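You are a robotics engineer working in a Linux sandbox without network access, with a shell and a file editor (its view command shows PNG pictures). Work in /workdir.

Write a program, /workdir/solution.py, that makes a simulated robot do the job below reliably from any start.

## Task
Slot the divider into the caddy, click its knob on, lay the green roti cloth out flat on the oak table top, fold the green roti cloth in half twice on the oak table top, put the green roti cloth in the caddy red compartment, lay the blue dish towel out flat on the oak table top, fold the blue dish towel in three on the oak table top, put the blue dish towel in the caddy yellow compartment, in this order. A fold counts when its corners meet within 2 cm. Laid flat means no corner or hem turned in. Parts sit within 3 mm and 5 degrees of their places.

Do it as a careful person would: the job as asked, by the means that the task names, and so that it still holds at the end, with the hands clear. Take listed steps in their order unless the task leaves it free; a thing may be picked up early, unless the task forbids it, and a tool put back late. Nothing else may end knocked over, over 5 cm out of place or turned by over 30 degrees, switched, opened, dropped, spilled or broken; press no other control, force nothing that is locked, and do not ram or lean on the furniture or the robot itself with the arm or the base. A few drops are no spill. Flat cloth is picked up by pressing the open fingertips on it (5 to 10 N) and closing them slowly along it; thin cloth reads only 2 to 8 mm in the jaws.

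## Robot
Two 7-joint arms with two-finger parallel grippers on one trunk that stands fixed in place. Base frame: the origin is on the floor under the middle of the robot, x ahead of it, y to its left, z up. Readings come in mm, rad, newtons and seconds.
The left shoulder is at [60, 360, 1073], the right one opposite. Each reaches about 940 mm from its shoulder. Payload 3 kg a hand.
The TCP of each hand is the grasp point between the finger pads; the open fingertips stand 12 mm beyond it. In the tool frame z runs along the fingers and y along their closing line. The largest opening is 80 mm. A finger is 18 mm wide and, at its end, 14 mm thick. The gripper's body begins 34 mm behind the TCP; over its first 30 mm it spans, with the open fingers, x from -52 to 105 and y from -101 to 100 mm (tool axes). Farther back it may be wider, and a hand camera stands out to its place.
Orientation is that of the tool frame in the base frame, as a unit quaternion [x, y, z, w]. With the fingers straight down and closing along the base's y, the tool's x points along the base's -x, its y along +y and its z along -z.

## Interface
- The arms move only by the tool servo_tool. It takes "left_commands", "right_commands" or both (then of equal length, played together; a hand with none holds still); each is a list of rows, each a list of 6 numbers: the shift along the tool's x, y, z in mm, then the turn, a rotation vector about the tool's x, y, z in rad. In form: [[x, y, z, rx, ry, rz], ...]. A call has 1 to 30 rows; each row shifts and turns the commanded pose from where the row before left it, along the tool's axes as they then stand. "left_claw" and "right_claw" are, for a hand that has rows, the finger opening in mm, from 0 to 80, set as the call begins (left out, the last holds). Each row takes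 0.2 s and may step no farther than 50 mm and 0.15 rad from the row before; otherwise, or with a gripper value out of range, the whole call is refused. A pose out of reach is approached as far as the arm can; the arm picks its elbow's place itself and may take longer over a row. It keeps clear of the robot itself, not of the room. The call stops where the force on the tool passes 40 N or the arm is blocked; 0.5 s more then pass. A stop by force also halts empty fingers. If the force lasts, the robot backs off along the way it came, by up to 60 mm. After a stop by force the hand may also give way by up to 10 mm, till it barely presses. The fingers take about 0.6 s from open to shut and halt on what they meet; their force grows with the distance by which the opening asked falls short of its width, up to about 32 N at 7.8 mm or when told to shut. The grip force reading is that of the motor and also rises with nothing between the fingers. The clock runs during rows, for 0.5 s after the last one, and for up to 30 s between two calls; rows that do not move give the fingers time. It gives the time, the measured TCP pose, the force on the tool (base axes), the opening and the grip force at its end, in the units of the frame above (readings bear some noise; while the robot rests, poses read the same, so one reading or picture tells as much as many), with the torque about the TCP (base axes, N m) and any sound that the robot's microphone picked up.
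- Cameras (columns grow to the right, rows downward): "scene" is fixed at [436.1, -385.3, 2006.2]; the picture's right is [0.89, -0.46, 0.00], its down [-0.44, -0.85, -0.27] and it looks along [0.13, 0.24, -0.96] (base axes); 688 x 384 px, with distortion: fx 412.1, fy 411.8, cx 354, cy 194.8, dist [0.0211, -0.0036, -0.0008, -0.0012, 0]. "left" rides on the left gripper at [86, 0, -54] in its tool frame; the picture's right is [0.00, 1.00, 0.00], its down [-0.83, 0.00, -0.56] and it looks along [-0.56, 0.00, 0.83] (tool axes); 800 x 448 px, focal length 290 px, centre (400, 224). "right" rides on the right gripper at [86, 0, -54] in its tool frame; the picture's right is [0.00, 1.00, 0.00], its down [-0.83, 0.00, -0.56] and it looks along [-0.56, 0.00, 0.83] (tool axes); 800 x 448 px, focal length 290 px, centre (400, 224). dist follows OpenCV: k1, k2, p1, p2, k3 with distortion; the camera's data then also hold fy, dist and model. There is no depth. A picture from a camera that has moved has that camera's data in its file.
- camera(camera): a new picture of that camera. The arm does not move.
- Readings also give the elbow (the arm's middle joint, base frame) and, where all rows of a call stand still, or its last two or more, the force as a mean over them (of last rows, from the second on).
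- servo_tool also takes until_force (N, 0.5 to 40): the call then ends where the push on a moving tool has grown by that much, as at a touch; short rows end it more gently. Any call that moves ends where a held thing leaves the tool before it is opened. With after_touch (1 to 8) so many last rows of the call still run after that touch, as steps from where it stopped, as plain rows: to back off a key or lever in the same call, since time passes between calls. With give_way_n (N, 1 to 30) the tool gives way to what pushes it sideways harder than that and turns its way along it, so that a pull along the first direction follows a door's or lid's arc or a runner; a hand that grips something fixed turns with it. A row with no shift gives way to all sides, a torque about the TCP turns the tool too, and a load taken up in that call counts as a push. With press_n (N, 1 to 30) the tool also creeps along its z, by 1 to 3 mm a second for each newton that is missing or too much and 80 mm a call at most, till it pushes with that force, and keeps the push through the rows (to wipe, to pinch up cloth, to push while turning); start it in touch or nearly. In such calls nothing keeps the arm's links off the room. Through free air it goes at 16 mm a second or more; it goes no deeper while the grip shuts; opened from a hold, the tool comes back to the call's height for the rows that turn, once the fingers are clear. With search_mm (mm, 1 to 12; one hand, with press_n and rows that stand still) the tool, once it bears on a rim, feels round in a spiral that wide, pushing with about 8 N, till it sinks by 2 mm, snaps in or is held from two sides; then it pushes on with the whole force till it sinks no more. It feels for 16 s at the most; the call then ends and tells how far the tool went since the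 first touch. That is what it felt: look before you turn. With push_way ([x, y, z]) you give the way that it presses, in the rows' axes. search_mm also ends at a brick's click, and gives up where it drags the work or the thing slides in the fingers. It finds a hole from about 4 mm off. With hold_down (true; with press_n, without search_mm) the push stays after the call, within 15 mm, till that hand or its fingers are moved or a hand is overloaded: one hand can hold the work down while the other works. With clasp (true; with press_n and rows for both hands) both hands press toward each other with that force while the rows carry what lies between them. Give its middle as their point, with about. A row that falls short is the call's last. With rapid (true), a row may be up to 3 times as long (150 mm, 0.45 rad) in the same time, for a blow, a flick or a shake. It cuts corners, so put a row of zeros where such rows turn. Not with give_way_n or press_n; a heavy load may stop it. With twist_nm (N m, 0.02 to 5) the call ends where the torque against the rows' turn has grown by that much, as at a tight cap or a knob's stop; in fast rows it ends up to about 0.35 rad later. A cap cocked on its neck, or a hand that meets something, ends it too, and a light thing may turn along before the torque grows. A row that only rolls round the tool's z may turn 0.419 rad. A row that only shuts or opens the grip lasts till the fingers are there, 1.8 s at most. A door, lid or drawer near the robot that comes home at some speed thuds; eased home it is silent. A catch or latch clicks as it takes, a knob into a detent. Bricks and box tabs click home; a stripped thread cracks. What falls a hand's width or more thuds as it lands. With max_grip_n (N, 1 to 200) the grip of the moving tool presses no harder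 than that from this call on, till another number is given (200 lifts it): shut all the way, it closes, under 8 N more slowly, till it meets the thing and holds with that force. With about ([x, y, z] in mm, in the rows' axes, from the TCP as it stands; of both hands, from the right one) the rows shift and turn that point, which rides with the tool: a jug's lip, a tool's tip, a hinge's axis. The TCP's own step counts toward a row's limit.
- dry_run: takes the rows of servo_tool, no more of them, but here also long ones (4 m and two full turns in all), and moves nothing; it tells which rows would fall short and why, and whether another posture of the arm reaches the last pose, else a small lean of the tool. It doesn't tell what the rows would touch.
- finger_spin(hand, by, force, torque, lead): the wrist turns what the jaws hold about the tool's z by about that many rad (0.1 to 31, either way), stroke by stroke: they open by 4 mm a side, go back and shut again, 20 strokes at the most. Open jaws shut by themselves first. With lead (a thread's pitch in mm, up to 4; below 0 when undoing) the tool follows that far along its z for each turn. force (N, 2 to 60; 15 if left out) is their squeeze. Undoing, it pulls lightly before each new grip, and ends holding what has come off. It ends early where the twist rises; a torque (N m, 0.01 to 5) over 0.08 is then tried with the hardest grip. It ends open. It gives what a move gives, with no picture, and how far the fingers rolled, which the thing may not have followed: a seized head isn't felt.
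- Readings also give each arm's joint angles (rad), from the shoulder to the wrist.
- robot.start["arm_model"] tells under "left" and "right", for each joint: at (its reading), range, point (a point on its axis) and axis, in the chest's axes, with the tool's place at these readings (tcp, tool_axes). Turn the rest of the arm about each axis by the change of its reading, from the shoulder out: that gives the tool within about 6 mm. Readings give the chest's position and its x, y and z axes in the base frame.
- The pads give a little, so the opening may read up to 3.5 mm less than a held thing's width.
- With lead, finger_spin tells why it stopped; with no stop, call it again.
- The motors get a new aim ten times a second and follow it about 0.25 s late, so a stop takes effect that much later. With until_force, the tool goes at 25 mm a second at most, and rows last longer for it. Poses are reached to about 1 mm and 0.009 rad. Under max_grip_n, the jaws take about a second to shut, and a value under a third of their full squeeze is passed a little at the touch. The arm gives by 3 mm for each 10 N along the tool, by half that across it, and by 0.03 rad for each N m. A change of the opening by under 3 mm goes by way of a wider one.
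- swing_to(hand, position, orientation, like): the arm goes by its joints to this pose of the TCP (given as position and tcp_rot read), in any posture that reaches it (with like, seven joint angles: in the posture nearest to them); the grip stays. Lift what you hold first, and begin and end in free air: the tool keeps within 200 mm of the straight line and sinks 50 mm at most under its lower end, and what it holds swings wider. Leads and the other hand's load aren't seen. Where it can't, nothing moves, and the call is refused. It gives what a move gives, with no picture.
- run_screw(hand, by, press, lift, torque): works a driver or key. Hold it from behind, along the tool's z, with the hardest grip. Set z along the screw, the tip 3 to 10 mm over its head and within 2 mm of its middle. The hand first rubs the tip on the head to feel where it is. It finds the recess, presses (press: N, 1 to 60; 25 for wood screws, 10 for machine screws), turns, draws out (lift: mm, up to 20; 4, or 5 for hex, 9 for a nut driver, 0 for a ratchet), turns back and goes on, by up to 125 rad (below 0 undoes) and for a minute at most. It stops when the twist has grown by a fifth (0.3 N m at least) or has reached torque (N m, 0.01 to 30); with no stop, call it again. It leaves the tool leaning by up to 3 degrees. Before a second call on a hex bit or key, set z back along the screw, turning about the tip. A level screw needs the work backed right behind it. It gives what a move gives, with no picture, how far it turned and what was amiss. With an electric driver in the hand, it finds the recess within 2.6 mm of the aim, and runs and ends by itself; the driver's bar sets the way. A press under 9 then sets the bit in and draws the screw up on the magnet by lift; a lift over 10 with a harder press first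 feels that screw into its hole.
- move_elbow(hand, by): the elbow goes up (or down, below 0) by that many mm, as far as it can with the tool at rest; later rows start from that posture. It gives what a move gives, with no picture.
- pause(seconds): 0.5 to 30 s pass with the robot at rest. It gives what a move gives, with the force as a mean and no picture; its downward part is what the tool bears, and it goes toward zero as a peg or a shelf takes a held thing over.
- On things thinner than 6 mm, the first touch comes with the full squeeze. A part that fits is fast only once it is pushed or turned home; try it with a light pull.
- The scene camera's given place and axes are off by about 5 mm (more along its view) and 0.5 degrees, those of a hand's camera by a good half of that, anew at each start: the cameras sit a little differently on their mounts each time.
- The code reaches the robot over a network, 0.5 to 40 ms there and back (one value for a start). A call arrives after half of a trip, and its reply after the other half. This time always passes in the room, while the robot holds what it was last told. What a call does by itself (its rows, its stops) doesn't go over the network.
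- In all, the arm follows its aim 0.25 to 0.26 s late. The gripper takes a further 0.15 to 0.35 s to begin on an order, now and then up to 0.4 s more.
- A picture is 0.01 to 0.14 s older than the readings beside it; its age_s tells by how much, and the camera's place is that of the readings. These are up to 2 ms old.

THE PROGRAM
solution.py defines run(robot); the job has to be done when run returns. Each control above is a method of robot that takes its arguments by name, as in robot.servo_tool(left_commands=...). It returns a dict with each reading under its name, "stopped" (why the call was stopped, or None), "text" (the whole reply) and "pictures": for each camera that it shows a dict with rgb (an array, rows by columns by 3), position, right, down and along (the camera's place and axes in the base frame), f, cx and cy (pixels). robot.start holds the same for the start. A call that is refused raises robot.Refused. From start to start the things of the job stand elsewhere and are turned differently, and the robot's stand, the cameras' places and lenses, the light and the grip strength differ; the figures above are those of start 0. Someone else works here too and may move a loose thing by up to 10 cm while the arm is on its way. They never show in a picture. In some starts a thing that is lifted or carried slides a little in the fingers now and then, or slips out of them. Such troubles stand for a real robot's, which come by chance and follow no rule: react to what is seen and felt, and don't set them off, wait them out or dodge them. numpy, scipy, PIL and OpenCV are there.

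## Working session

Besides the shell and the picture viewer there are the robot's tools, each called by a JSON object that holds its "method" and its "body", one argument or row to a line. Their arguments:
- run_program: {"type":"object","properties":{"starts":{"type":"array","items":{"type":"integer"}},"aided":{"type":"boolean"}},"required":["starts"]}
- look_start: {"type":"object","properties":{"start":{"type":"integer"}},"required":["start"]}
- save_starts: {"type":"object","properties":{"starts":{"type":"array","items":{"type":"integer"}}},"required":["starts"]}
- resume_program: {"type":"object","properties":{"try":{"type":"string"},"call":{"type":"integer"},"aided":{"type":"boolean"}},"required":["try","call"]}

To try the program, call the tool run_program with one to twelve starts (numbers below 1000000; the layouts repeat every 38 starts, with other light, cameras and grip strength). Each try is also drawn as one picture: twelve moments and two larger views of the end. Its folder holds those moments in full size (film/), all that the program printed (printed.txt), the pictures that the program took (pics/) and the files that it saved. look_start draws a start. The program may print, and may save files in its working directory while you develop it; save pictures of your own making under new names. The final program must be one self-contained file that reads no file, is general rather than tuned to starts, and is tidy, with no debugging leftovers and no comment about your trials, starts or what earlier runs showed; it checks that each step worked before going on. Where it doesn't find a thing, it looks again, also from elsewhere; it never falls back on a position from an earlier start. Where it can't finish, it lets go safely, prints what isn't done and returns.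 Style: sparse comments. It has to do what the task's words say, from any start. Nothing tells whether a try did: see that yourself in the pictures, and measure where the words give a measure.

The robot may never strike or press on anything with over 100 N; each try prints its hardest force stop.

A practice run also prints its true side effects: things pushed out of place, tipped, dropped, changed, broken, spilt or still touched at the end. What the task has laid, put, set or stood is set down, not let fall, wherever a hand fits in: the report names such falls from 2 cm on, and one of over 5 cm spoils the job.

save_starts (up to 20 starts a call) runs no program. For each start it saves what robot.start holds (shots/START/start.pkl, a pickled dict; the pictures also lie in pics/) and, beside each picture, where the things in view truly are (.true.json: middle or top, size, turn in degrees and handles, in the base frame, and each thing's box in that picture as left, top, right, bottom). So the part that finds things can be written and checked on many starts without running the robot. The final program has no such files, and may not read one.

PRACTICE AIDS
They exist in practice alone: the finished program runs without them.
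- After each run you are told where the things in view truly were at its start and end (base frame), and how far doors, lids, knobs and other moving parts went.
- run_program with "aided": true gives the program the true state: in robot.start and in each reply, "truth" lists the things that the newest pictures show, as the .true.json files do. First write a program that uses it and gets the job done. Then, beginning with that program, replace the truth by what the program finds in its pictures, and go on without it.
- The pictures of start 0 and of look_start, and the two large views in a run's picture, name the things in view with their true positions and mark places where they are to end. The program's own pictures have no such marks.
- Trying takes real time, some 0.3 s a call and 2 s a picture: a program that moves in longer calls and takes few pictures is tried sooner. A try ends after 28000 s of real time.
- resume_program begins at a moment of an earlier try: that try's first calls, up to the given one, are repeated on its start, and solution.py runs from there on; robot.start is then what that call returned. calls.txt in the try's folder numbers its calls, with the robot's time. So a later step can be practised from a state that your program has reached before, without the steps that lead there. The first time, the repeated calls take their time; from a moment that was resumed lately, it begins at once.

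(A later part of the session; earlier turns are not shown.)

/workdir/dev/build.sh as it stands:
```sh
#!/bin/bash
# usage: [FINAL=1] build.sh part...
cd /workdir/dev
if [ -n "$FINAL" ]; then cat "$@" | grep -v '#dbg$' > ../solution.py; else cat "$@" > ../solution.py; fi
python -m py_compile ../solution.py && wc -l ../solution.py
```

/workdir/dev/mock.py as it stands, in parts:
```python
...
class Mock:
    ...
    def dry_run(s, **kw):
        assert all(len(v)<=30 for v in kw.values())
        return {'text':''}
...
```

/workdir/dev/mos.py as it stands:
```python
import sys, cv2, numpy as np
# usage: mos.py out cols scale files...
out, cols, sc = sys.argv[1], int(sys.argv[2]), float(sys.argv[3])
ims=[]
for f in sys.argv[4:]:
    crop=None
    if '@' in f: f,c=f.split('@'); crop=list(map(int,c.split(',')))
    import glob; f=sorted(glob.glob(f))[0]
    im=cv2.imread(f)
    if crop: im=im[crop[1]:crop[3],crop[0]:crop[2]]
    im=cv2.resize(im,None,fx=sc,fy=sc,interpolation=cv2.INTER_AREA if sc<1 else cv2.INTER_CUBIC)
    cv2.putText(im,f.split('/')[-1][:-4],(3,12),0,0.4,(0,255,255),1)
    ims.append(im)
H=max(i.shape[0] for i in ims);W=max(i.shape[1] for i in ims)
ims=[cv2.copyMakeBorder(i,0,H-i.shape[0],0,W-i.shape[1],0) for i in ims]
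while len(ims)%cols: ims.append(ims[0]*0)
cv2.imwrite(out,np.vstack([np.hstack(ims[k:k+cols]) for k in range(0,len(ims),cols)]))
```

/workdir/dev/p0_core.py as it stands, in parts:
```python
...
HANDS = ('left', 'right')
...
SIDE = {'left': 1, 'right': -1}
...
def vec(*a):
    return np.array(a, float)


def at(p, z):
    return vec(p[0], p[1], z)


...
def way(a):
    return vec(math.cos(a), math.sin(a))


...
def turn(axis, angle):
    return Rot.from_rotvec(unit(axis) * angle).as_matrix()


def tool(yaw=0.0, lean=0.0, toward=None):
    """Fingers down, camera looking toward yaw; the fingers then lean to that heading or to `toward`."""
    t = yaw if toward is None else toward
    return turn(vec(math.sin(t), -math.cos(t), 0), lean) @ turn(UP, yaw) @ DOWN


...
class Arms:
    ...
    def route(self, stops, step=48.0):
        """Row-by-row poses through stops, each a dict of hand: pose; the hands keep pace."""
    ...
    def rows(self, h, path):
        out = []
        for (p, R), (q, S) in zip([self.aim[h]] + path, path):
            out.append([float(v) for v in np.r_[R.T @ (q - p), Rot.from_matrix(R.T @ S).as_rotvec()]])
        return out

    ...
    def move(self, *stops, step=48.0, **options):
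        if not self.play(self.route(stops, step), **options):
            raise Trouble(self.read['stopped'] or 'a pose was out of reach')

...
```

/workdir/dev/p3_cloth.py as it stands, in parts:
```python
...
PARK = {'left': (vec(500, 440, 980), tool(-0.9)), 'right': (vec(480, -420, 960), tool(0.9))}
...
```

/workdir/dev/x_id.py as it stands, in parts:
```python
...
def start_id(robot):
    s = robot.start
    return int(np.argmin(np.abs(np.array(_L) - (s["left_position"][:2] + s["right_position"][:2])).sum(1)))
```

```bash
cd /workdir && cat > dev/crop.py <<'E'
import sys, glob, cv2, numpy as np, pickle, os
# crop.py out size scale cols glob... : survey drawings cropped round the cloth (yellow outline)
out, size, sc, cols = sys.argv[1], int(sys.argv[2]), float(sys.argv[3]), int(sys.argv[4]); ims=[]
for g in sys.argv[5:]:
  for f in sorted(glob.glob(g)):
    im=cv2.imread(f); m=((im[...,0]==0)&(im[...,1]==255)&(im[...,2]==255))|((im[...,0]==0)&(im[...,1]==0)&(im[...,2]==255))
    ys,xs=np.nonzero(m); c=((xs.min()+xs.max())/2,(ys.min()+ys.max())/2) if len(xs) else (340,400)
    im=cv2.getRectSubPix(im,(size,size),c); im=cv2.resize(im,None,fx=sc,fy=sc,interpolation=cv2.INTER_AREA if sc<1 else cv2.INTER_CUBIC)
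    cv2.putText(im,f.split('start')[-1].replace('/',' ')[:-4],(3,12),0,0.45,(0,255,255),1); ims.append(im)
while len(ims)%cols: ims.append(ims[0]*0)
cv2.imwrite(out,np.vstack([np.hstack(ims[k:k+cols]) for k in range(0,len(ims),cols)]))
E
A=""; for s in 0 3 4 8 30; do for t in end half quarter omega; do A="$A runs/012_start$s/s*_$t*.png"; done; done; set -f; python dev/crop.py view/a.png 330 1.0 5 $A; set +f; grep -E "FEAS|dry" runs/012_start4/log.txt | head -44 | cut -c1-200; grep dry runs/012_start{15,20,22,36}/log.txt | cut -c1-330 | tail -8
```

```text
dry left hand would fall short: row 21, 22, 23, 24, 25, 26, 27 (row 21: the arm would meet the other arm; short by 22.0 mm and 0.052 rad; another posture of the arm reaches the last pose)
FEAS 580 -100 100 0 False
dry left hand would fall short: row 21, 22, 23, 24, 25, 26, 27 (row 21: the arm would meet the other arm; short by 5.0 mm and 0.017 rad; another posture of the arm reaches the last pose)
FEAS 580 -100 100 40 False
dry left hand would fall short: row 22, 23, 24, 25, 26 (row 22: the arm would meet the other arm; short by 54.0 mm and 0.122 rad; another posture of the arm reaches the last pose)
FEAS 580 -100 75 0 False
dry left hand would fall short: row 19, 20, 21, 22, 23, 24, 25, 26 (row 19: the arm would meet the other arm; short by 21.0 mm and 0.052 rad; another posture of the arm reaches the last pose)
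FEAS 580 -100 75 40 False
dry left hand would fall short: row 21, 22, 23, 24, 25, 26, 27 (row 21: the arm would meet the other arm; short by 20.0 mm and 0.052 rad; another posture of the arm reaches the last pose)
FEAS 780 -100 100 0 False
dry left hand would fall short: row 21, 22, 23, 24, 25, 26 (row 21: the arm would meet the other arm; short by 16.0 mm and 0.052 rad; another posture of the arm reaches the last pose)
FEAS 780 -100 100 40 False
dry left hand would fall short: row 19, 20, 21, 22, 23, 24, 25, 26, 27 (row 19: the arm would meet the other arm; short by 33.0 mm and 0.087 rad; another posture of the arm reaches the last pose)
FEAS 780 -100 75 0 False
dry left hand would fall short: row 19, 20, 21, 22, 23, 24, 25, 26 (row 19: the arm would meet the other arm; short by 28.0 mm and 0.087 rad; another posture of the arm reaches the last pose)
FEAS 780 -100 75 40 False
dry left hand would fall short: row 22, 23, 24, 25, 26, 27 (row 22: the arm would meet the other arm; short by 29.0 mm and 0.07 rad; another posture of the arm reaches the last pose)
FEAS 580 50 100 0 False
dry left hand would fall short: row 22, 23, 24, 25, 26, 27 (row 22: the arm would meet the other arm; short by 12.0 mm and 0.035 rad; another posture of the arm reaches the last pose)
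FEAS 580 50 100 40 False
dry left hand would fall short: row 19, 20, 21, 22, 23, 24, 25, 26 (row 19: the arm would meet the other arm; short by 12.0 mm and 0.052 rad; another posture of the arm reaches the last pose)
FEAS 580 50 75 0 False
dry left hand would fall short: row 20, 21, 22, 23, 24, 25, 26 (row 20: the arm would meet the other arm; short by 23.0 mm and 0.105 rad; another posture of the arm reaches the last pose)
FEAS 580 50 75 40 False
dry left hand would fall short: row 23, 24, 25, 26 (row 23: the arm would meet the other arm; short by 40.0 mm and 0.122 rad; another posture of the arm reaches the last pose)
FEAS 780 50 100 0 False
dry left hand would fall short: row 22, 23, 24, 25, 26, 27 (row 22: the arm would meet the other arm; short by 34.0 mm and 0.105 rad; another posture of the arm reaches the last pose)
FEAS 780 50 100 40 False
dry left hand would fall short: row 19, 20, 21, 22, 23, 24, 25, 26, 27 (row 19: the arm would meet the other arm; short by 15.0 mm and 0.07 rad; another posture of the arm reaches the last pose)
FEAS 780 50 75 0 False
dry left hand would fall short: row 19, 20, 21, 22, 23, 24, 25, 26, 27 (row 19: the arm would meet the other arm; short by 6.0 mm and 0.035 rad; another posture of the arm reaches the last pose)
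FEAS 780 50 75 40 False
dry left hand would fall short: row 22, 23, 24, 25, 26, 27 (row 22: the arm would meet the other arm; short by 48.0 mm and 0.122 rad; another posture of the arm reaches the last pose)
FEAS 680 -25 100 0 False
dry left hand would fall short: row 22, 23, 24, 25, 26, 27 (row 22: the arm would meet the other arm; short by 45.0 mm and 0.105 rad; another posture of the arm reaches the last pose)
FEAS 680 -25 100 40 False
dry left hand would fall short: row 22, 23, 24, 25, 26 (row 22: the arm would meet the other arm; short by 45.0 mm and 0.122 rad; another posture of the arm reaches the last pose)
FEAS 680 -25 75 0 False
dry left hand would fall short: row 21, 22, 23, 24, 25, 26 (row 21: the arm would meet the other arm; short by 12.0 mm and 0.052 rad; another posture of the arm reaches the last pose)
FEAS 680 -25 75 40 False
runs/012_start15/log.txt:dry left hand would fall short: row 25 (row 25: the arm would meet the other arm; short by 23.0 mm and 0.0 rad; another posture of the arm reaches the last pose)
runs/012_start20/log.txt:dry right hand would fall short: row 24, 25 (row 24: the arm would meet the other arm; short by 25.0 mm and 0.035 rad; another posture of the arm reaches the last pose)
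runs/012_start22/log.txt:dry left hand would fall short: row 25 (row 25: the arm would meet the other arm; short by 55.0 mm and 0.0 rad; another posture of the arm reaches the last pose)
runs/012_start36/log.txt:dry left hand would fall short: row 26 (row 26: the arm would meet the other arm; short by 46.0 mm and 0.0 rad; another posture of the arm reaches the last pose)
```

View /workdir/view/a.png

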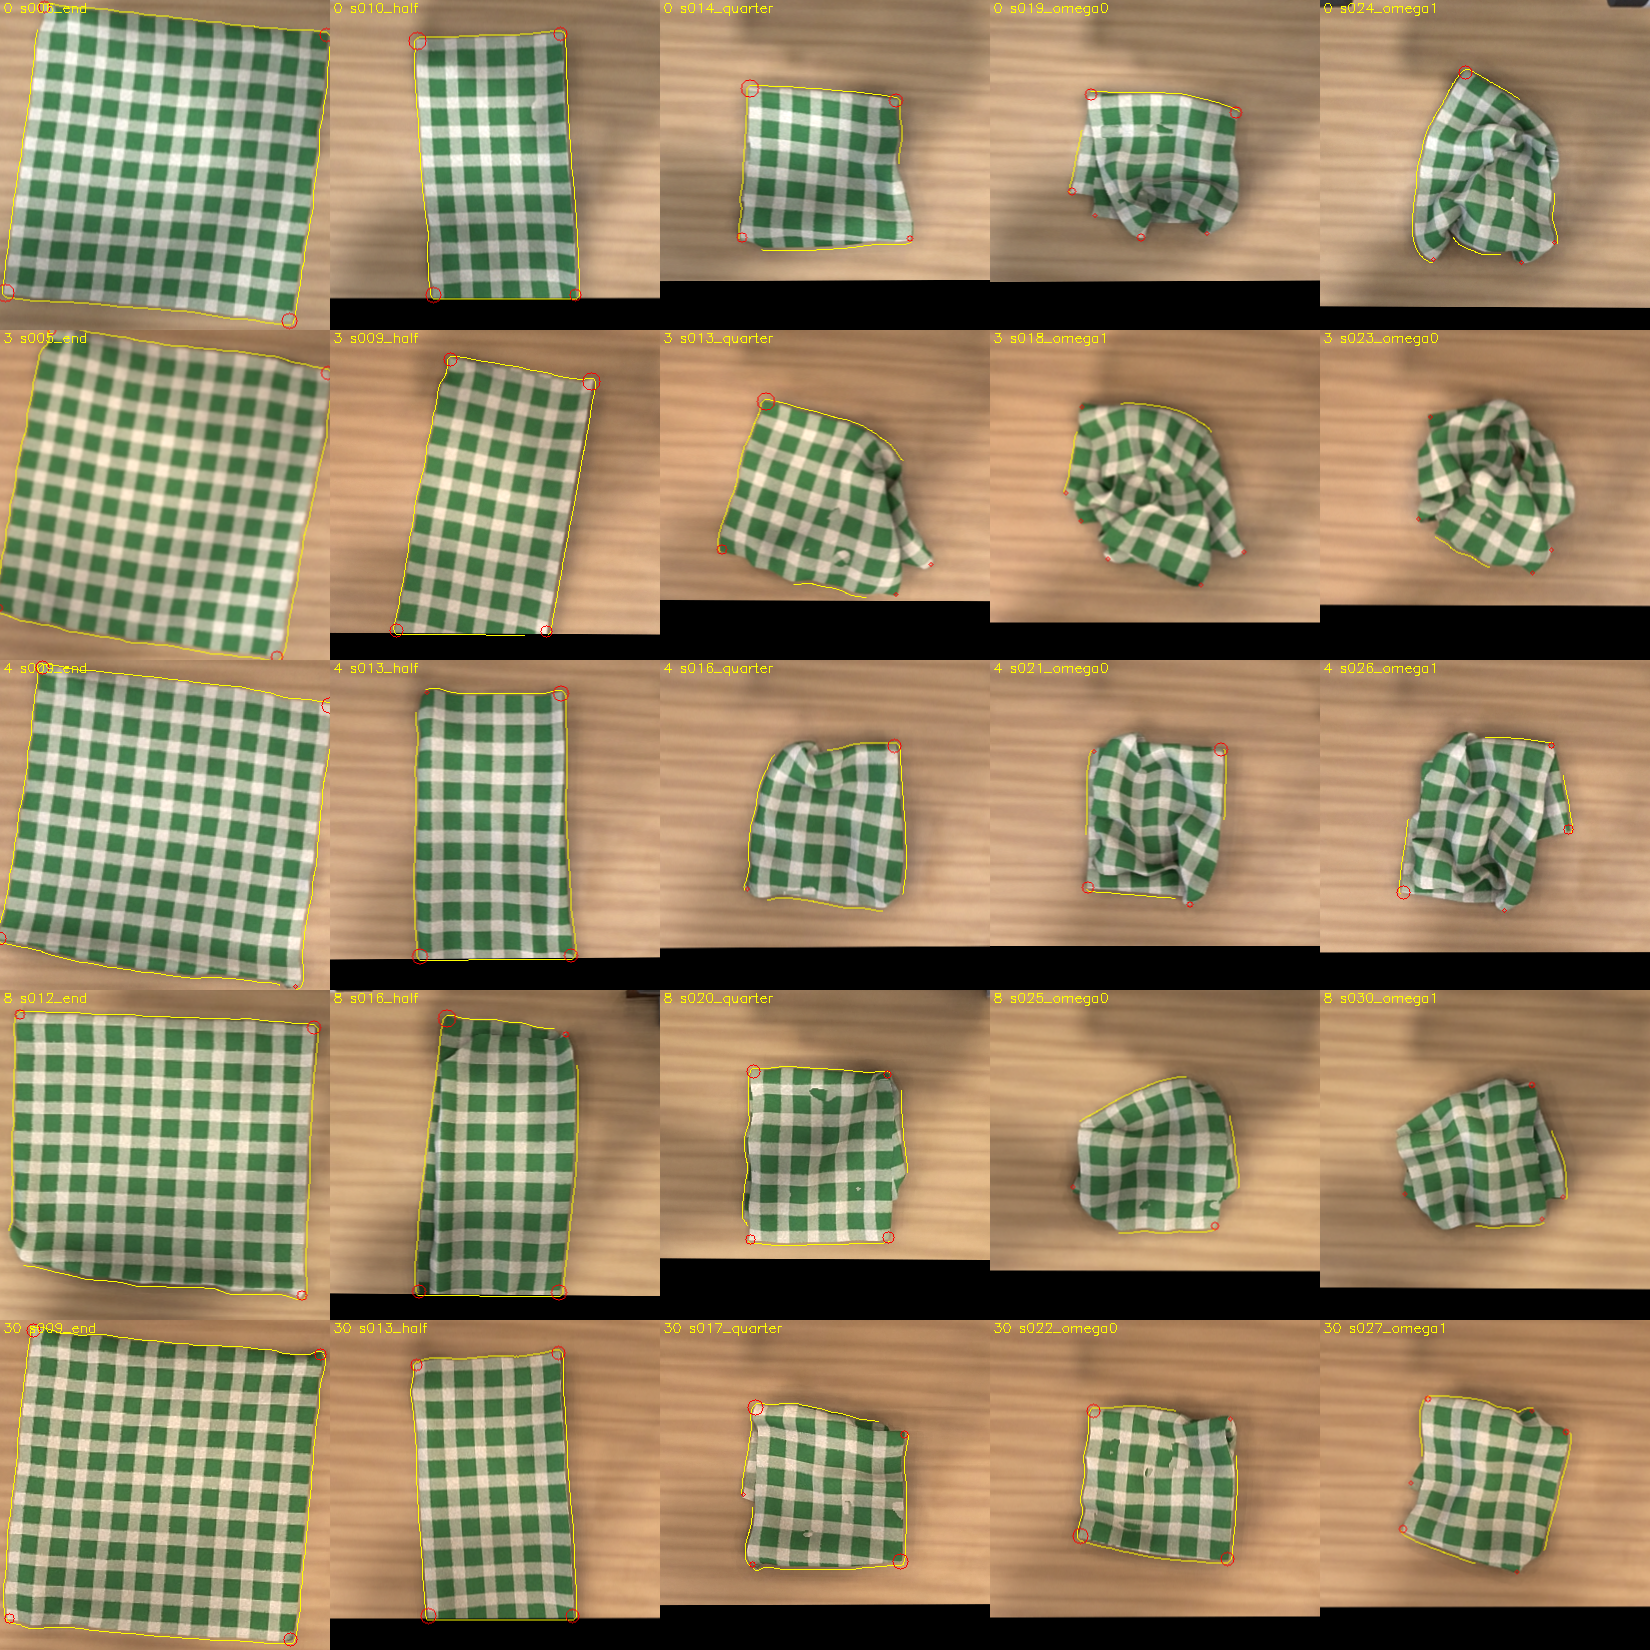

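```bash
cd /workdir
A=""; for s in 0 30; do R=runs/012_start$s; for f in $R/c*_Pl.png $R/c*_Pr.png $R/c*hang.png $R/c*Or.png $R/c*Oair.png $R/c*Oside.png $R/c*Oopen.png; do A="$A $f"; done; done; python dev/mos.py view/a.png 4 0.58 $(echo $A | tr ' ' '\n' | sort -u)
```

```text
(no output)
```

View /workdir/view/a.png

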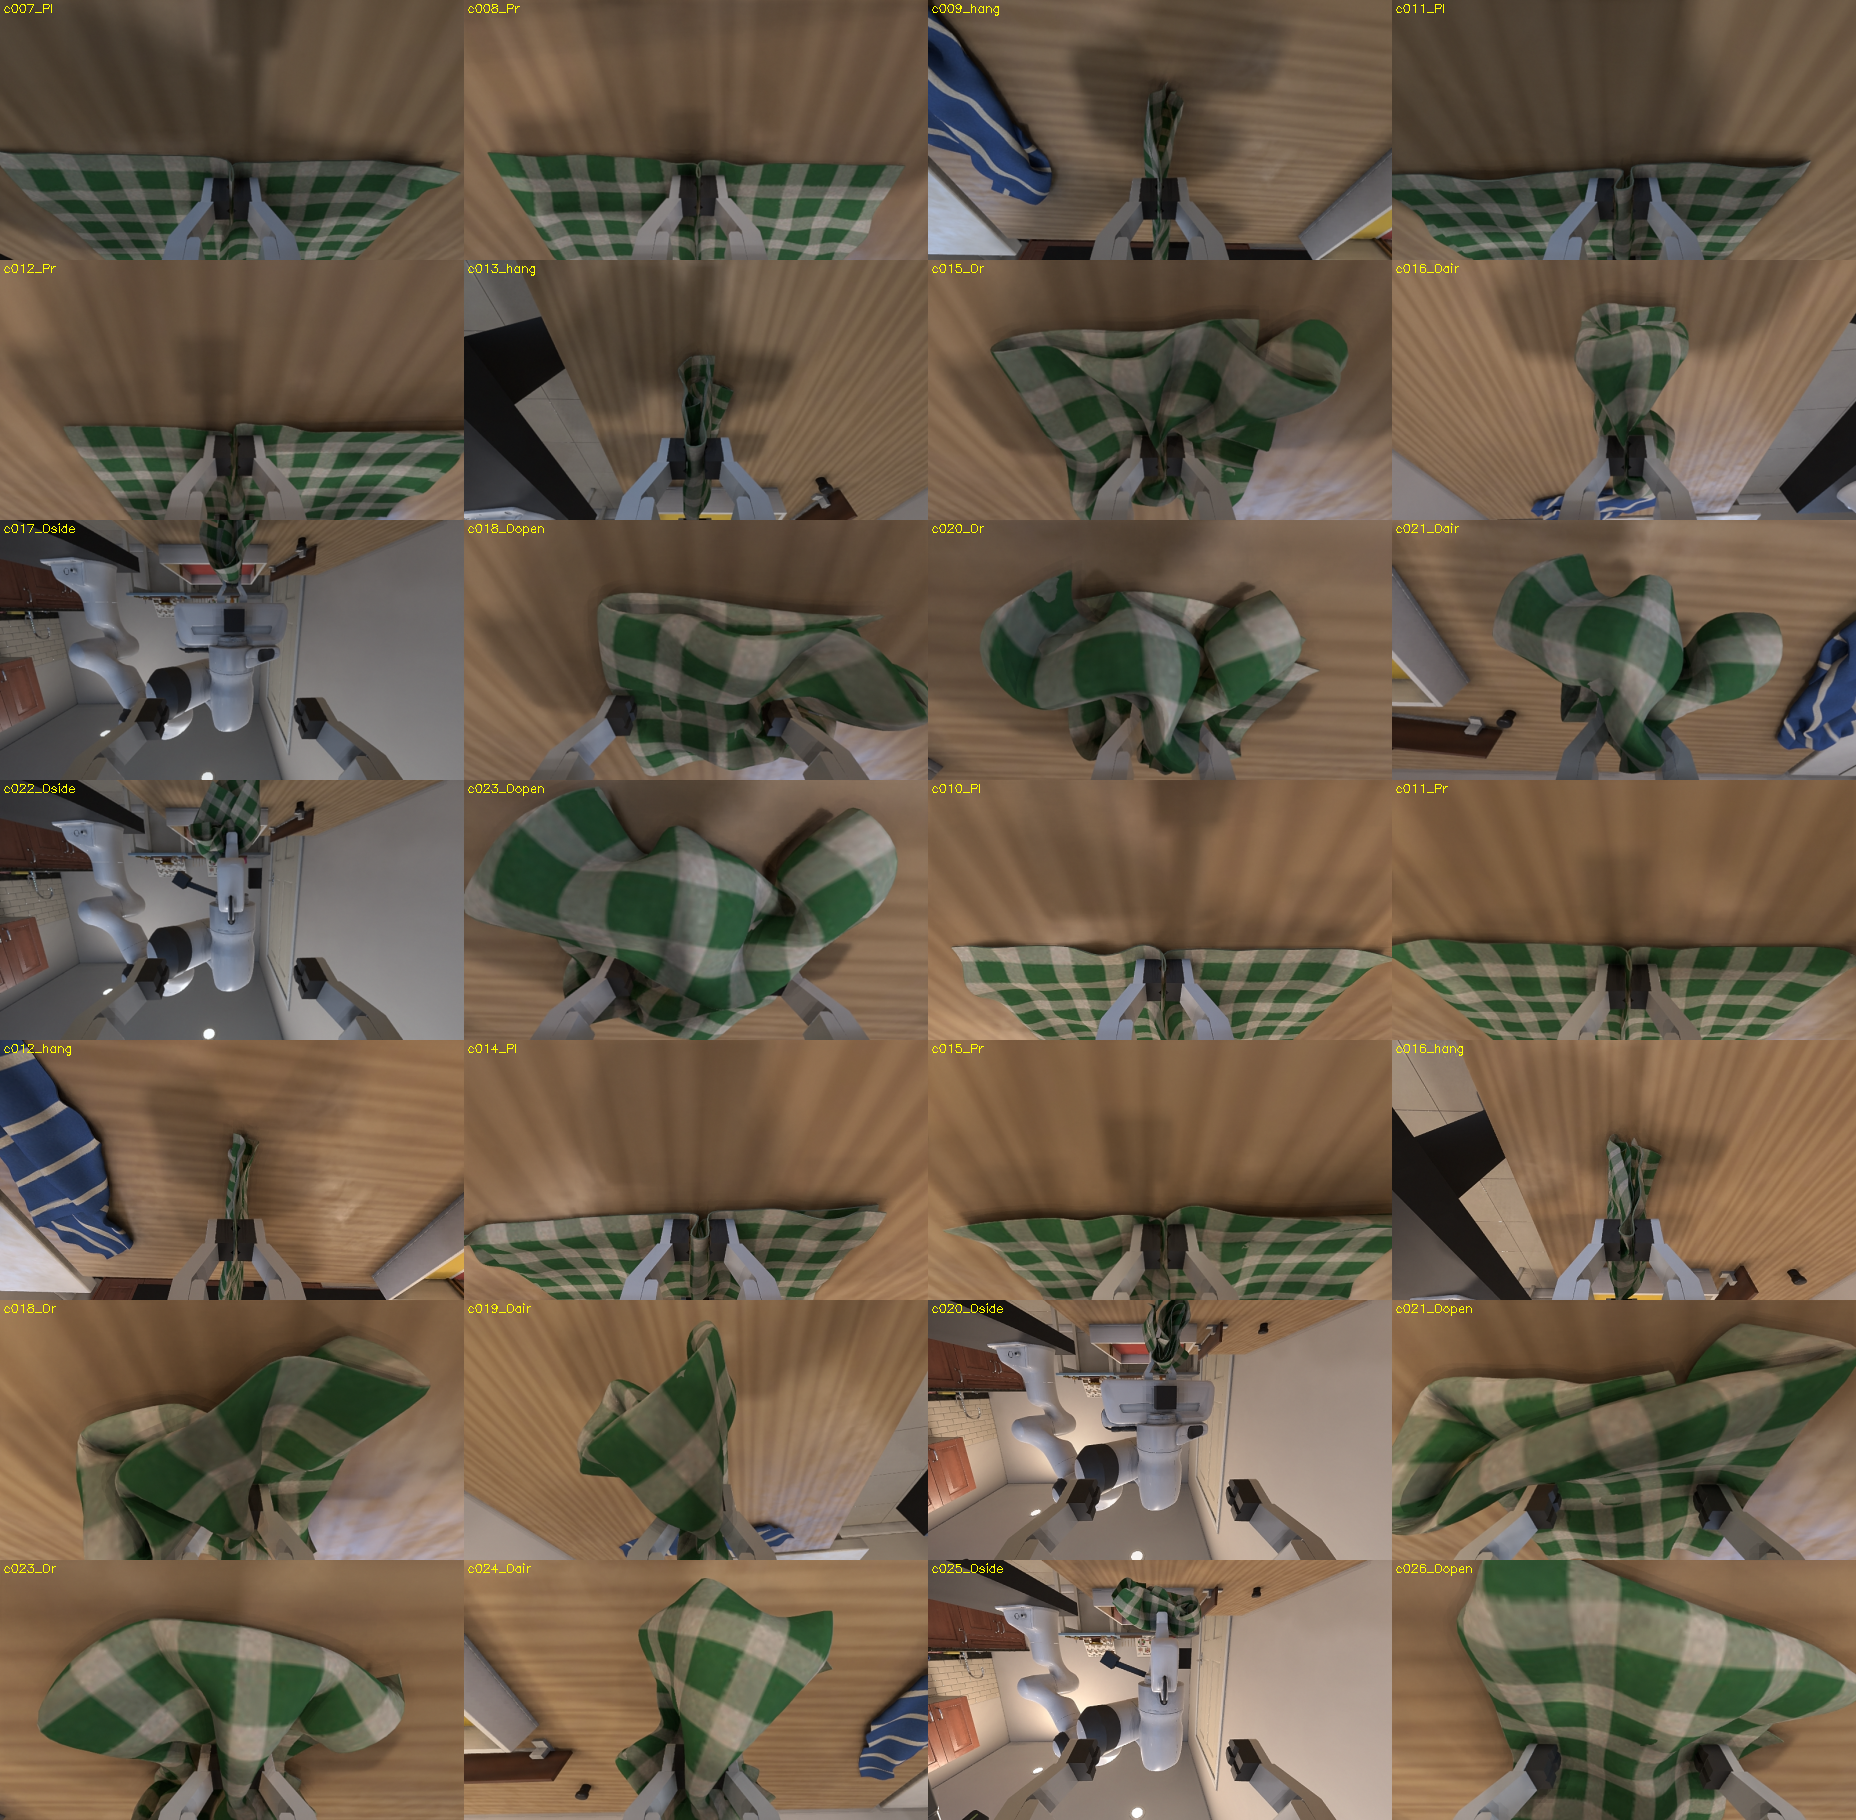

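```bash
cd /workdir && set -f; python dev/crop.py view/a.png 400 0.68 7 'runs/012_start2/s00[5-9]*.png' 'runs/012_start2/s01[0-3]*.png' 'runs/012_start8/s00[6-9]*.png' 'runs/012_start8/s01[0-2]*.png' 'runs/012_start5/s00[6-9]*.png' 'runs/012_start5/s01[0-2]*.png' 'runs/012_start4/s00[7-9]*.png'  'runs/012_start30/s00[7-9]*.png'; set +f; grep -h "out of reach" runs/012_start*/log.txt | cut -c1-330
```

```text
ended t 86.9 ['left hand out of reach, approached as far as the arm can: row 4 (row 4: the arm would meet the other arm; short by 10.0 mm and 0.035 rad)'] ('l', [480.6, 24.8, 857.0], [0.2, -0.9, 0.9], 2.6) ('r', [677.6, -29.7, 862.6], [-0.2, 0.0, -1.2], 2.0)
ended t 114.4 ['left hand out of reach, approached as far as the arm can: row 5 (row 5: the arm would meet the other arm; short by 8.0 mm and 0.035 rad)'] ('l', [485.6, 37.2, 882.0], [0.7, -0.6, 0.2], 2.3) ('r', [672.0, -45.3, 885.9], [0.1, -0.8, -0.8], 3.5)
ended t 166.3 ['right hand out of reach, approached as far as the arm can: row 4 (row 4: the arm is stretched; short by 3.0 mm and 0.0 rad)'] ('l', [771.4, 257.5, 744.2], [-1.8, 0.5, 7.0], 0.0) ('r', [750.9, 37.6, 744.4], [-2.2, 1.3, 7.3], 0.0)
slid t 166.3 ['right hand out of reach, approached as far as the arm can: row 4 (row 4: the arm is stretched; short by 3.0 mm and 0.0 rad)'] ('l', [771.4, 257.5, 744.2], [-1.8, 0.5, 7.0], 0.0) ('r', [750.9, 37.6, 744.4], [-2.2, 1.3, 7.3], 0.0)
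ended t 263.0 ['left hand out of reach, approached as far as the arm can: row 4 (row 4: the arm would meet the other arm; short by 9.0 mm and 0.017 rad)'] ('l', [431.3, -20.1, 855.4], [0.9, 1.1, 0.1], 79.5) ('r', [631.7, -93.1, 858.8], [-0.2, -1.4, -0.2], 79.5)
ended t 100.4 ['left hand out of reach, approached as far as the arm can: row 6 (row 6: the arm would meet the other arm; short by 21.0 mm and 0.087 rad)'] ('l', [488.0, 90.7, 880.2], [0.5, 0.2, 0.3], 2.4) ('r', [676.4, 24.5, 890.7], [-1.0, -0.2, -0.5], 2.3)
ended t 227.4 ['left hand out of reach, approached as far as the arm can: row 3 (row 3: the arm would meet the other arm; short by 10.0 mm and 0.0 rad)', 'stops so far: 1, the hardest at 40 N'] ('l', [508.7, 42.5, 831.2], [0.2, 0.7, -0.3], 2.2) ('r', [720.1, 23.4, 842.8], [-0.3, 0.1, 0.5], 1.5)
ended t 247.7 ['right hand out of reach, approached as far as the arm can: row 3 (row 3: the arm is stretched; short by 4.0 mm and 0.0 rad)', 'stops so far: 1, the hardest at 40 N'] ('l', [792.8, 236.6, 743.6], [-1.5, 0.8, 5.9], 0.0) ('r', [767.7, 38.0, 745.2], [-1.0, 1.4, 5.9], 0.0)
slid t 247.7 ['right hand out of reach, approached as far as the arm can: row 3 (row 3: the arm is stretched; short by 4.0 mm and 0.0 rad)', 'stops so far: 1, the hardest at 40 N'] ('l', [792.8, 236.6, 743.6], [-1.5, 0.8, 5.9], 0.0) ('r', [767.7, 38.0, 745.2], [-1.0, 1.4, 5.9], 0.0)
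```

View /workdir/view/a.png

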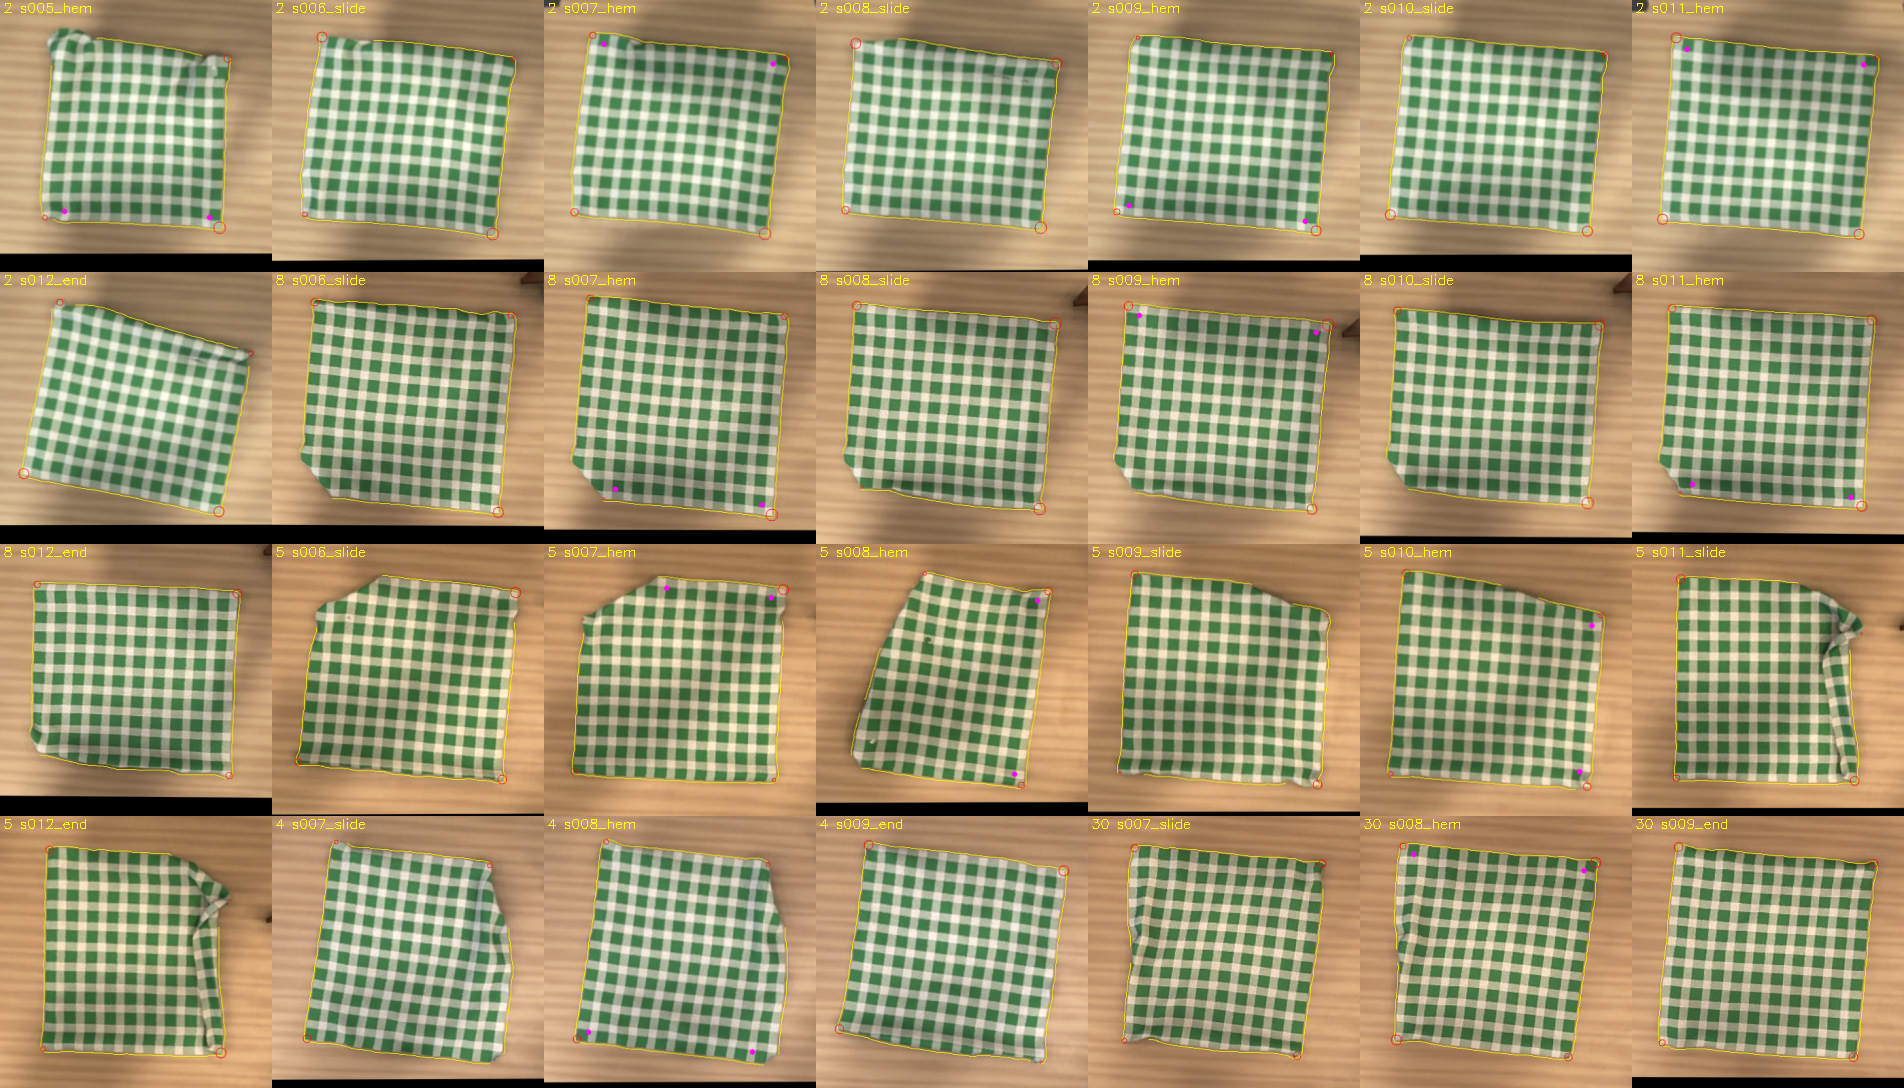

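```bash
cd /workdir
cat > dev/x10.py <<'E'

import re
def check(a, *stops):
    paths = a.route(stops, 120.0)
    every = -(-len(paths['left']) // 30)
    args = {h + '_commands': a.rows(h, path[::-every][::-1]) for h, path in paths.items()}
    try:
        text = a.robot.dry_run(**args)['text']
    except a.robot.Refused as e:
        return 'R'
    if 'fall short' not in text:
        return '.'
    return 'X' if 'other arm' in text else 's' if 'stretched' in text else 'j'


def pose(c, ang, d, z, splay, rl=0.0, rr=0.0):
    out = {}
    for h, roll in zip(HANDS, (rl, rr)):
        yaw = ang + (math.pi if h == 'left' else 0)
        out[h] = (at(c + SIDE[h] * d / 2 * way(ang), z), turn(vec(-1, 0, 0), SIDE[h] * roll) @ tool(yaw, splay))
    return out


def run(robot):
    a = Arms(robot)
    sid = start_id(robot)
    a.move({h: (at(p, 1000), R) for h, (p, R) in a.aim.items()}, PARK)
    a.move(pose(vec(560, 50), math.pi / 2, 320, 920, 0))
    if sid < 3:
        c = vec(580, 130 * sid)
        for d in (125, 175, 220, 255):
            print(c, d, *[''.join(check(a, pose(c, math.radians(al), 330, 900, s), pose(c, math.radians(al), d, 900, s), pose(c, math.radians(al), d, 745, s)) for al in (-10, 15, 40, 65, 115, 140, 165, 190)) for s in (0, 0.14, 0.28)])
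    else:
        for tx, ty in {3: ((580, -100), (780, -100)), 4: ((580, 50), (780, 50)), 5: ((680, -50), (630, 0))}[sid]:
            for dy, z in ((-45, 860), (45, 765)):
                c = vec(tx - 150, ty - 230 + dy)
                print(tx, ty, dy, *[''.join(check(a, pose(vec(560, 0), 2.2, 216, 900, s, rl / 2, rr / 2), pose(c, math.pi, 216, 900, s, rl, rr), pose(c, math.pi, 216, z, s, rl, rr))
                      for rl, rr in ((0, 0), (0.3, 0), (0.5, 0), (0, 0.3), (0.3, 0.3), (0.3, -0.3))) for s in (0, 0.15, 0.3)])
E
bash dev/build.sh p0_core.py x_id.py x_dbg.py p1_sheet.py p3_cloth.py x10.py && python dev/mock.py 011_start0 011_start4 | cut -c1-200
```

```text
723 ../solution.py
== 011_start0
[580.   0.] 125 ........ ........ ........
[580.   0.] 175 ........ ........ ........
[580.   0.] 220 ........ ........ ........
[580.   0.] 255 ........ ........ ........
clock 4.0
== 011_start4
580 50 -45 ...... ...... ......
580 50 45 ...... ...... ......
780 50 -45 ...... ...... ......
780 50 45 ...... ...... ......
clock 4.0
```

{"method": "run_program", "body": {
  "starts": [0,1,2,3,4,5],
  "aided": true
}}

```text
start 0: the program ran to its end; ended at 10 s after 98 calls; force stops 0; side effects: none; picture: runs/013_start0/film.png
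truly, at the start (base frame, mm): caddy divider middle [790.0, -328.0, 767.0], turned -12.0 degrees; divider knob middle [767.0, -152.0, 742.0], turned -93.0 degrees; green roti cloth middle [480.0, 359.0, 746.0]; oak table top top [680.0, -50.0, 730.0], turned -90.0 degrees; caddy red compartment top [530.0, -467.0, 736.0], turned -90.0 degrees; blue dish towel middle [772.0, 228.0, 751.0]; caddy yellow compartment top [530.0, -280.0, 736.0], turned -90.0 degrees; linen caddy middle [530.0, -378.0, 755.0], turned -90.0 degrees
truly, at the end (base frame, mm): caddy divider middle [790.0, -328.0, 767.0], turned -12.0 degrees; divider knob middle [767.0, -152.0, 742.0], turned -93.0 degrees; green roti cloth middle [480.0, 359.0, 746.0]; oak table top top [680.0, -50.0, 730.0], turned -90.0 degrees; caddy red compartment top [530.0, -467.0, 736.0], turned -90.0 degrees; blue dish towel middle [772.0, 228.0, 751.0]; caddy yellow compartment top [530.0, -280.0, 736.0], turned -90.0 degrees; linen caddy middle [530.0, -378.0, 755.0], turned -90.0 degrees; divider holder middle [790.0, -328.0, 741.0], turned -102.0 degrees; chilli cup middle [540.0, 625.0, 753.0], turned -90.0 degrees
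[580.   0.] 125 XX...XXX X......X s......s
[580.   0.] 175 X.....XX X......s s......s
[580.   0.] 220 .......X s......s s......s
[580.   0.] 255 ........ s......s s......s

start 1: the program ran to its end; ended at 9 s after 98 calls; force stops 0; side effects: none; picture: runs/013_start1/film.png
truly, at the start (base frame, mm): caddy divider middle [833.0, -292.0, 767.0], turned -5.0 degrees; divider knob middle [762.0, 2.0, 742.0], turned 131.0 degrees; green roti cloth middle [528.0, 319.0, 747.0]; oak table top top [680.0, -50.0, 730.0], turned -90.0 degrees; caddy red compartment top [530.0, -467.0, 736.0], turned -90.0 degrees; blue dish towel middle [829.0, 236.0, 747.0]; caddy yellow compartment top [530.0, -280.0, 736.0], turned -90.0 degrees; linen caddy middle [530.0, -378.0, 755.0], turned -90.0 degrees; divider holder middle [833.0, -292.0, 741.0], turned -95.0 degrees
truly, at the end (base frame, mm): caddy divider middle [833.0, -292.0, 767.0], turned -5.0 degrees; divider knob middle [762.0, 2.0, 742.0], turned 131.0 degrees; green roti cloth middle [528.0, 319.0, 747.0]; oak table top top [680.0, -50.0, 730.0], turned -90.0 degrees; caddy red compartment top [530.0, -467.0, 736.0], turned -90.0 degrees; blue dish towel middle [829.0, 236.0, 747.0]; caddy yellow compartment top [530.0, -280.0, 736.0], turned -90.0 degrees; linen caddy middle [530.0, -378.0, 755.0], turned -90.0 degrees; divider holder middle [833.0, -292.0, 741.0], turned -95.0 degrees; chilli cup middle [540.0, 625.0, 753.0], turned -90.0 degrees
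[580. 130.] 125 XX....sX X.....XX ......ss
[580. 130.] 175 X.....sX ......ss ......ss
[580. 130.] 220 ......sX ......ss ......ss
[580. 130.] 255 ......ss ......ss ......ss

start 2: the program ran to its end; ended at 9 s after 98 calls; force stops 0; side effects: none; picture: runs/013_start2/film.png
truly, at the start (base frame, mm): caddy divider middle [736.0, -348.0, 767.0], turned -2.0 degrees; divider knob middle [766.0, -163.0, 742.0], turned -95.0 degrees; green roti cloth middle [488.0, 326.0, 748.0]; oak table top top [680.0, -50.0, 730.0], turned -90.0 degrees; caddy red compartment top [530.0, -467.0, 736.0], turned -90.0 degrees; blue dish towel middle [746.0, 284.0, 749.0]; caddy yellow compartment top [530.0, -280.0, 736.0], turned -90.0 degrees; linen caddy middle [530.0, -378.0, 755.0], turned -90.0 degrees; divider holder middle [736.0, -348.0, 741.0], turned -92.0 degrees
truly, at the end (base frame, mm): caddy divider middle [736.0, -348.0, 767.0], turned -2.0 degrees; divider knob middle [766.0, -163.0, 742.0], turned -95.0 degrees; green roti cloth middle [488.0, 326.0, 748.0]; oak table top top [680.0, -50.0, 730.0], turned -90.0 degrees; caddy red compartment top [530.0, -467.0, 736.0], turned -90.0 degrees; blue dish towel middle [746.0, 284.0, 749.0]; linen caddy middle [530.0, -378.0, 755.0], turned -90.0 degrees; divider holder middle [736.0, -348.0, 741.0], turned -92.0 degrees
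[580. 260.] 125 X....XsX .....sss X....sss
[580. 260.] 175 XX...sss .....sss .....sss
[580. 260.] 220 X....sss .....sss .....sss
[580. 260.] 255 .....sss .....sss .....sss

start 3: the program ran to its end; ended at 9 s after 74 calls; force stops 0; side effects: none; picture: runs/013_start3/film.png
truly, at the start (base frame, mm): caddy divider middle [824.0, -290.0, 767.0], turned 1.0 degrees; divider knob middle [891.0, -233.0, 742.0], turned -30.0 degrees; green roti cloth middle [514.0, 340.0, 749.0]; oak table top top [730.0, -50.0, 730.0], turned -90.0 degrees; caddy red compartment top [580.0, -467.0, 736.0], turned -90.0 degrees; blue dish towel middle [775.0, 154.0, 747.0]; caddy yellow compartment top [580.0, -280.0, 736.0], turned -90.0 degrees; linen caddy middle [580.0, -378.0, 755.0], turned -90.0 degrees; divider holder middle [824.0, -290.0, 741.0], turned -89.0 degrees
truly, at the end (base frame, mm): caddy divider middle [824.0, -290.0, 767.0], turned 1.0 degrees; divider knob middle [891.0, -233.0, 742.0], turned -30.0 degrees; green roti cloth middle [514.0, 340.0, 749.0]; oak table top top [730.0, -50.0, 730.0], turned -90.0 degrees; caddy red compartment top [580.0, -467.0, 736.0], turned -90.0 degrees; blue dish towel middle [775.0, 154.0, 747.0]; caddy yellow compartment top [580.0, -280.0, 736.0], turned -90.0 degrees; linen caddy middle [580.0, -378.0, 755.0], turned -90.0 degrees; divider holder middle [824.0, -290.0, 741.0], turned -89.0 degrees; chilli cup middle [590.0, 625.0, 753.0], turned -90.0 degrees
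580 -100 -45 XX.X.X ...X.. X..X..
580 -100 45 XX.X.X ...... ......
780 -100 -45 XX.XsX s..s.X s..s..
780 -100 45 XX.X.X .....X ......

start 4: the program ran to its end; ended at 8 s after 74 calls; force stops 0; side effects: none; picture: runs/013_start4/film.png
truly, at the start (base frame, mm): caddy divider middle [688.0, -251.0, 767.0], turned 4.0 degrees; divider knob middle [891.0, -215.0, 742.0], turned 141.0 degrees; green roti cloth middle [405.0, 388.0, 747.0]; oak table top top [630.0, 0.0, 730.0], turned -90.0 degrees; blue dish towel middle [793.0, 269.0, 747.0]; caddy yellow compartment top [480.0, -230.0, 736.0], turned -90.0 degrees; divider holder middle [688.0, -251.0, 741.0], turned -86.0 degrees; linen caddy middle [480.0, -328.0, 755.0], turned -90.0 degrees
truly, at the end (base frame, mm): caddy divider middle [688.0, -251.0, 767.0], turned 4.0 degrees; divider knob middle [891.0, -215.0, 742.0], turned 141.0 degrees; green roti cloth middle [405.0, 388.0, 747.0]; oak table top top [630.0, 0.0, 730.0], turned -90.0 degrees; caddy red compartment top [480.0, -417.0, 736.0], turned -90.0 degrees; blue dish towel middle [793.0, 269.0, 747.0]; divider holder middle [688.0, -251.0, 741.0], turned -86.0 degrees; linen caddy middle [480.0, -328.0, 755.0], turned -90.0 degrees
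580 50 -45 X..X.X ...... ......
580 50 45 X....X ...... ......
780 50 -45 XX.X.X X..... ......
780 50 45 X..X.X ...... ......

start 5: the program ran to its end; ended at 7 s after 74 calls; force stops 0; side effects: none; picture: runs/013_start5/film.png
truly, at the start (base frame, mm): caddy divider middle [713.0, -208.0, 767.0], turned 4.0 degrees; divider knob middle [868.0, -225.0, 742.0], turned 97.0 degrees; green roti cloth middle [453.0, 317.0, 751.0]; oak table top top [630.0, 0.0, 730.0], turned -90.0 degrees; caddy red compartment top [480.0, -417.0, 736.0], turned -90.0 degrees; blue dish towel middle [770.0, 308.0, 749.0]; caddy yellow compartment top [480.0, -230.0, 736.0], turned -90.0 degrees; linen caddy middle [480.0, -328.0, 755.0], turned -90.0 degrees; divider holder middle [713.0, -208.0, 741.0], turned -86.0 degrees
truly, at the end (base frame, mm): caddy divider middle [713.0, -208.0, 767.0], turned 4.0 degrees; divider knob middle [868.0, -225.0, 742.0], turned 97.0 degrees; green roti cloth middle [453.0, 317.0, 751.0]; oak table top top [630.0, 0.0, 730.0], turned -90.0 degrees; caddy red compartment top [480.0, -417.0, 736.0], turned -90.0 degrees; blue dish towel middle [770.0, 308.0, 749.0]; caddy yellow compartment top [480.0, -230.0, 736.0], turned -90.0 degrees; divider holder middle [713.0, -208.0, 741.0], turned -86.0 degrees; linen caddy middle [480.0, -328.0, 755.0], turned -90.0 degrees
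680 -50 -45 XX.X.X ...... ......
680 -50 45 XX.X.X ...... ......
630 0 -45 XX.X.X ...... ......
630 0 45 X..X.X ...... ......
```

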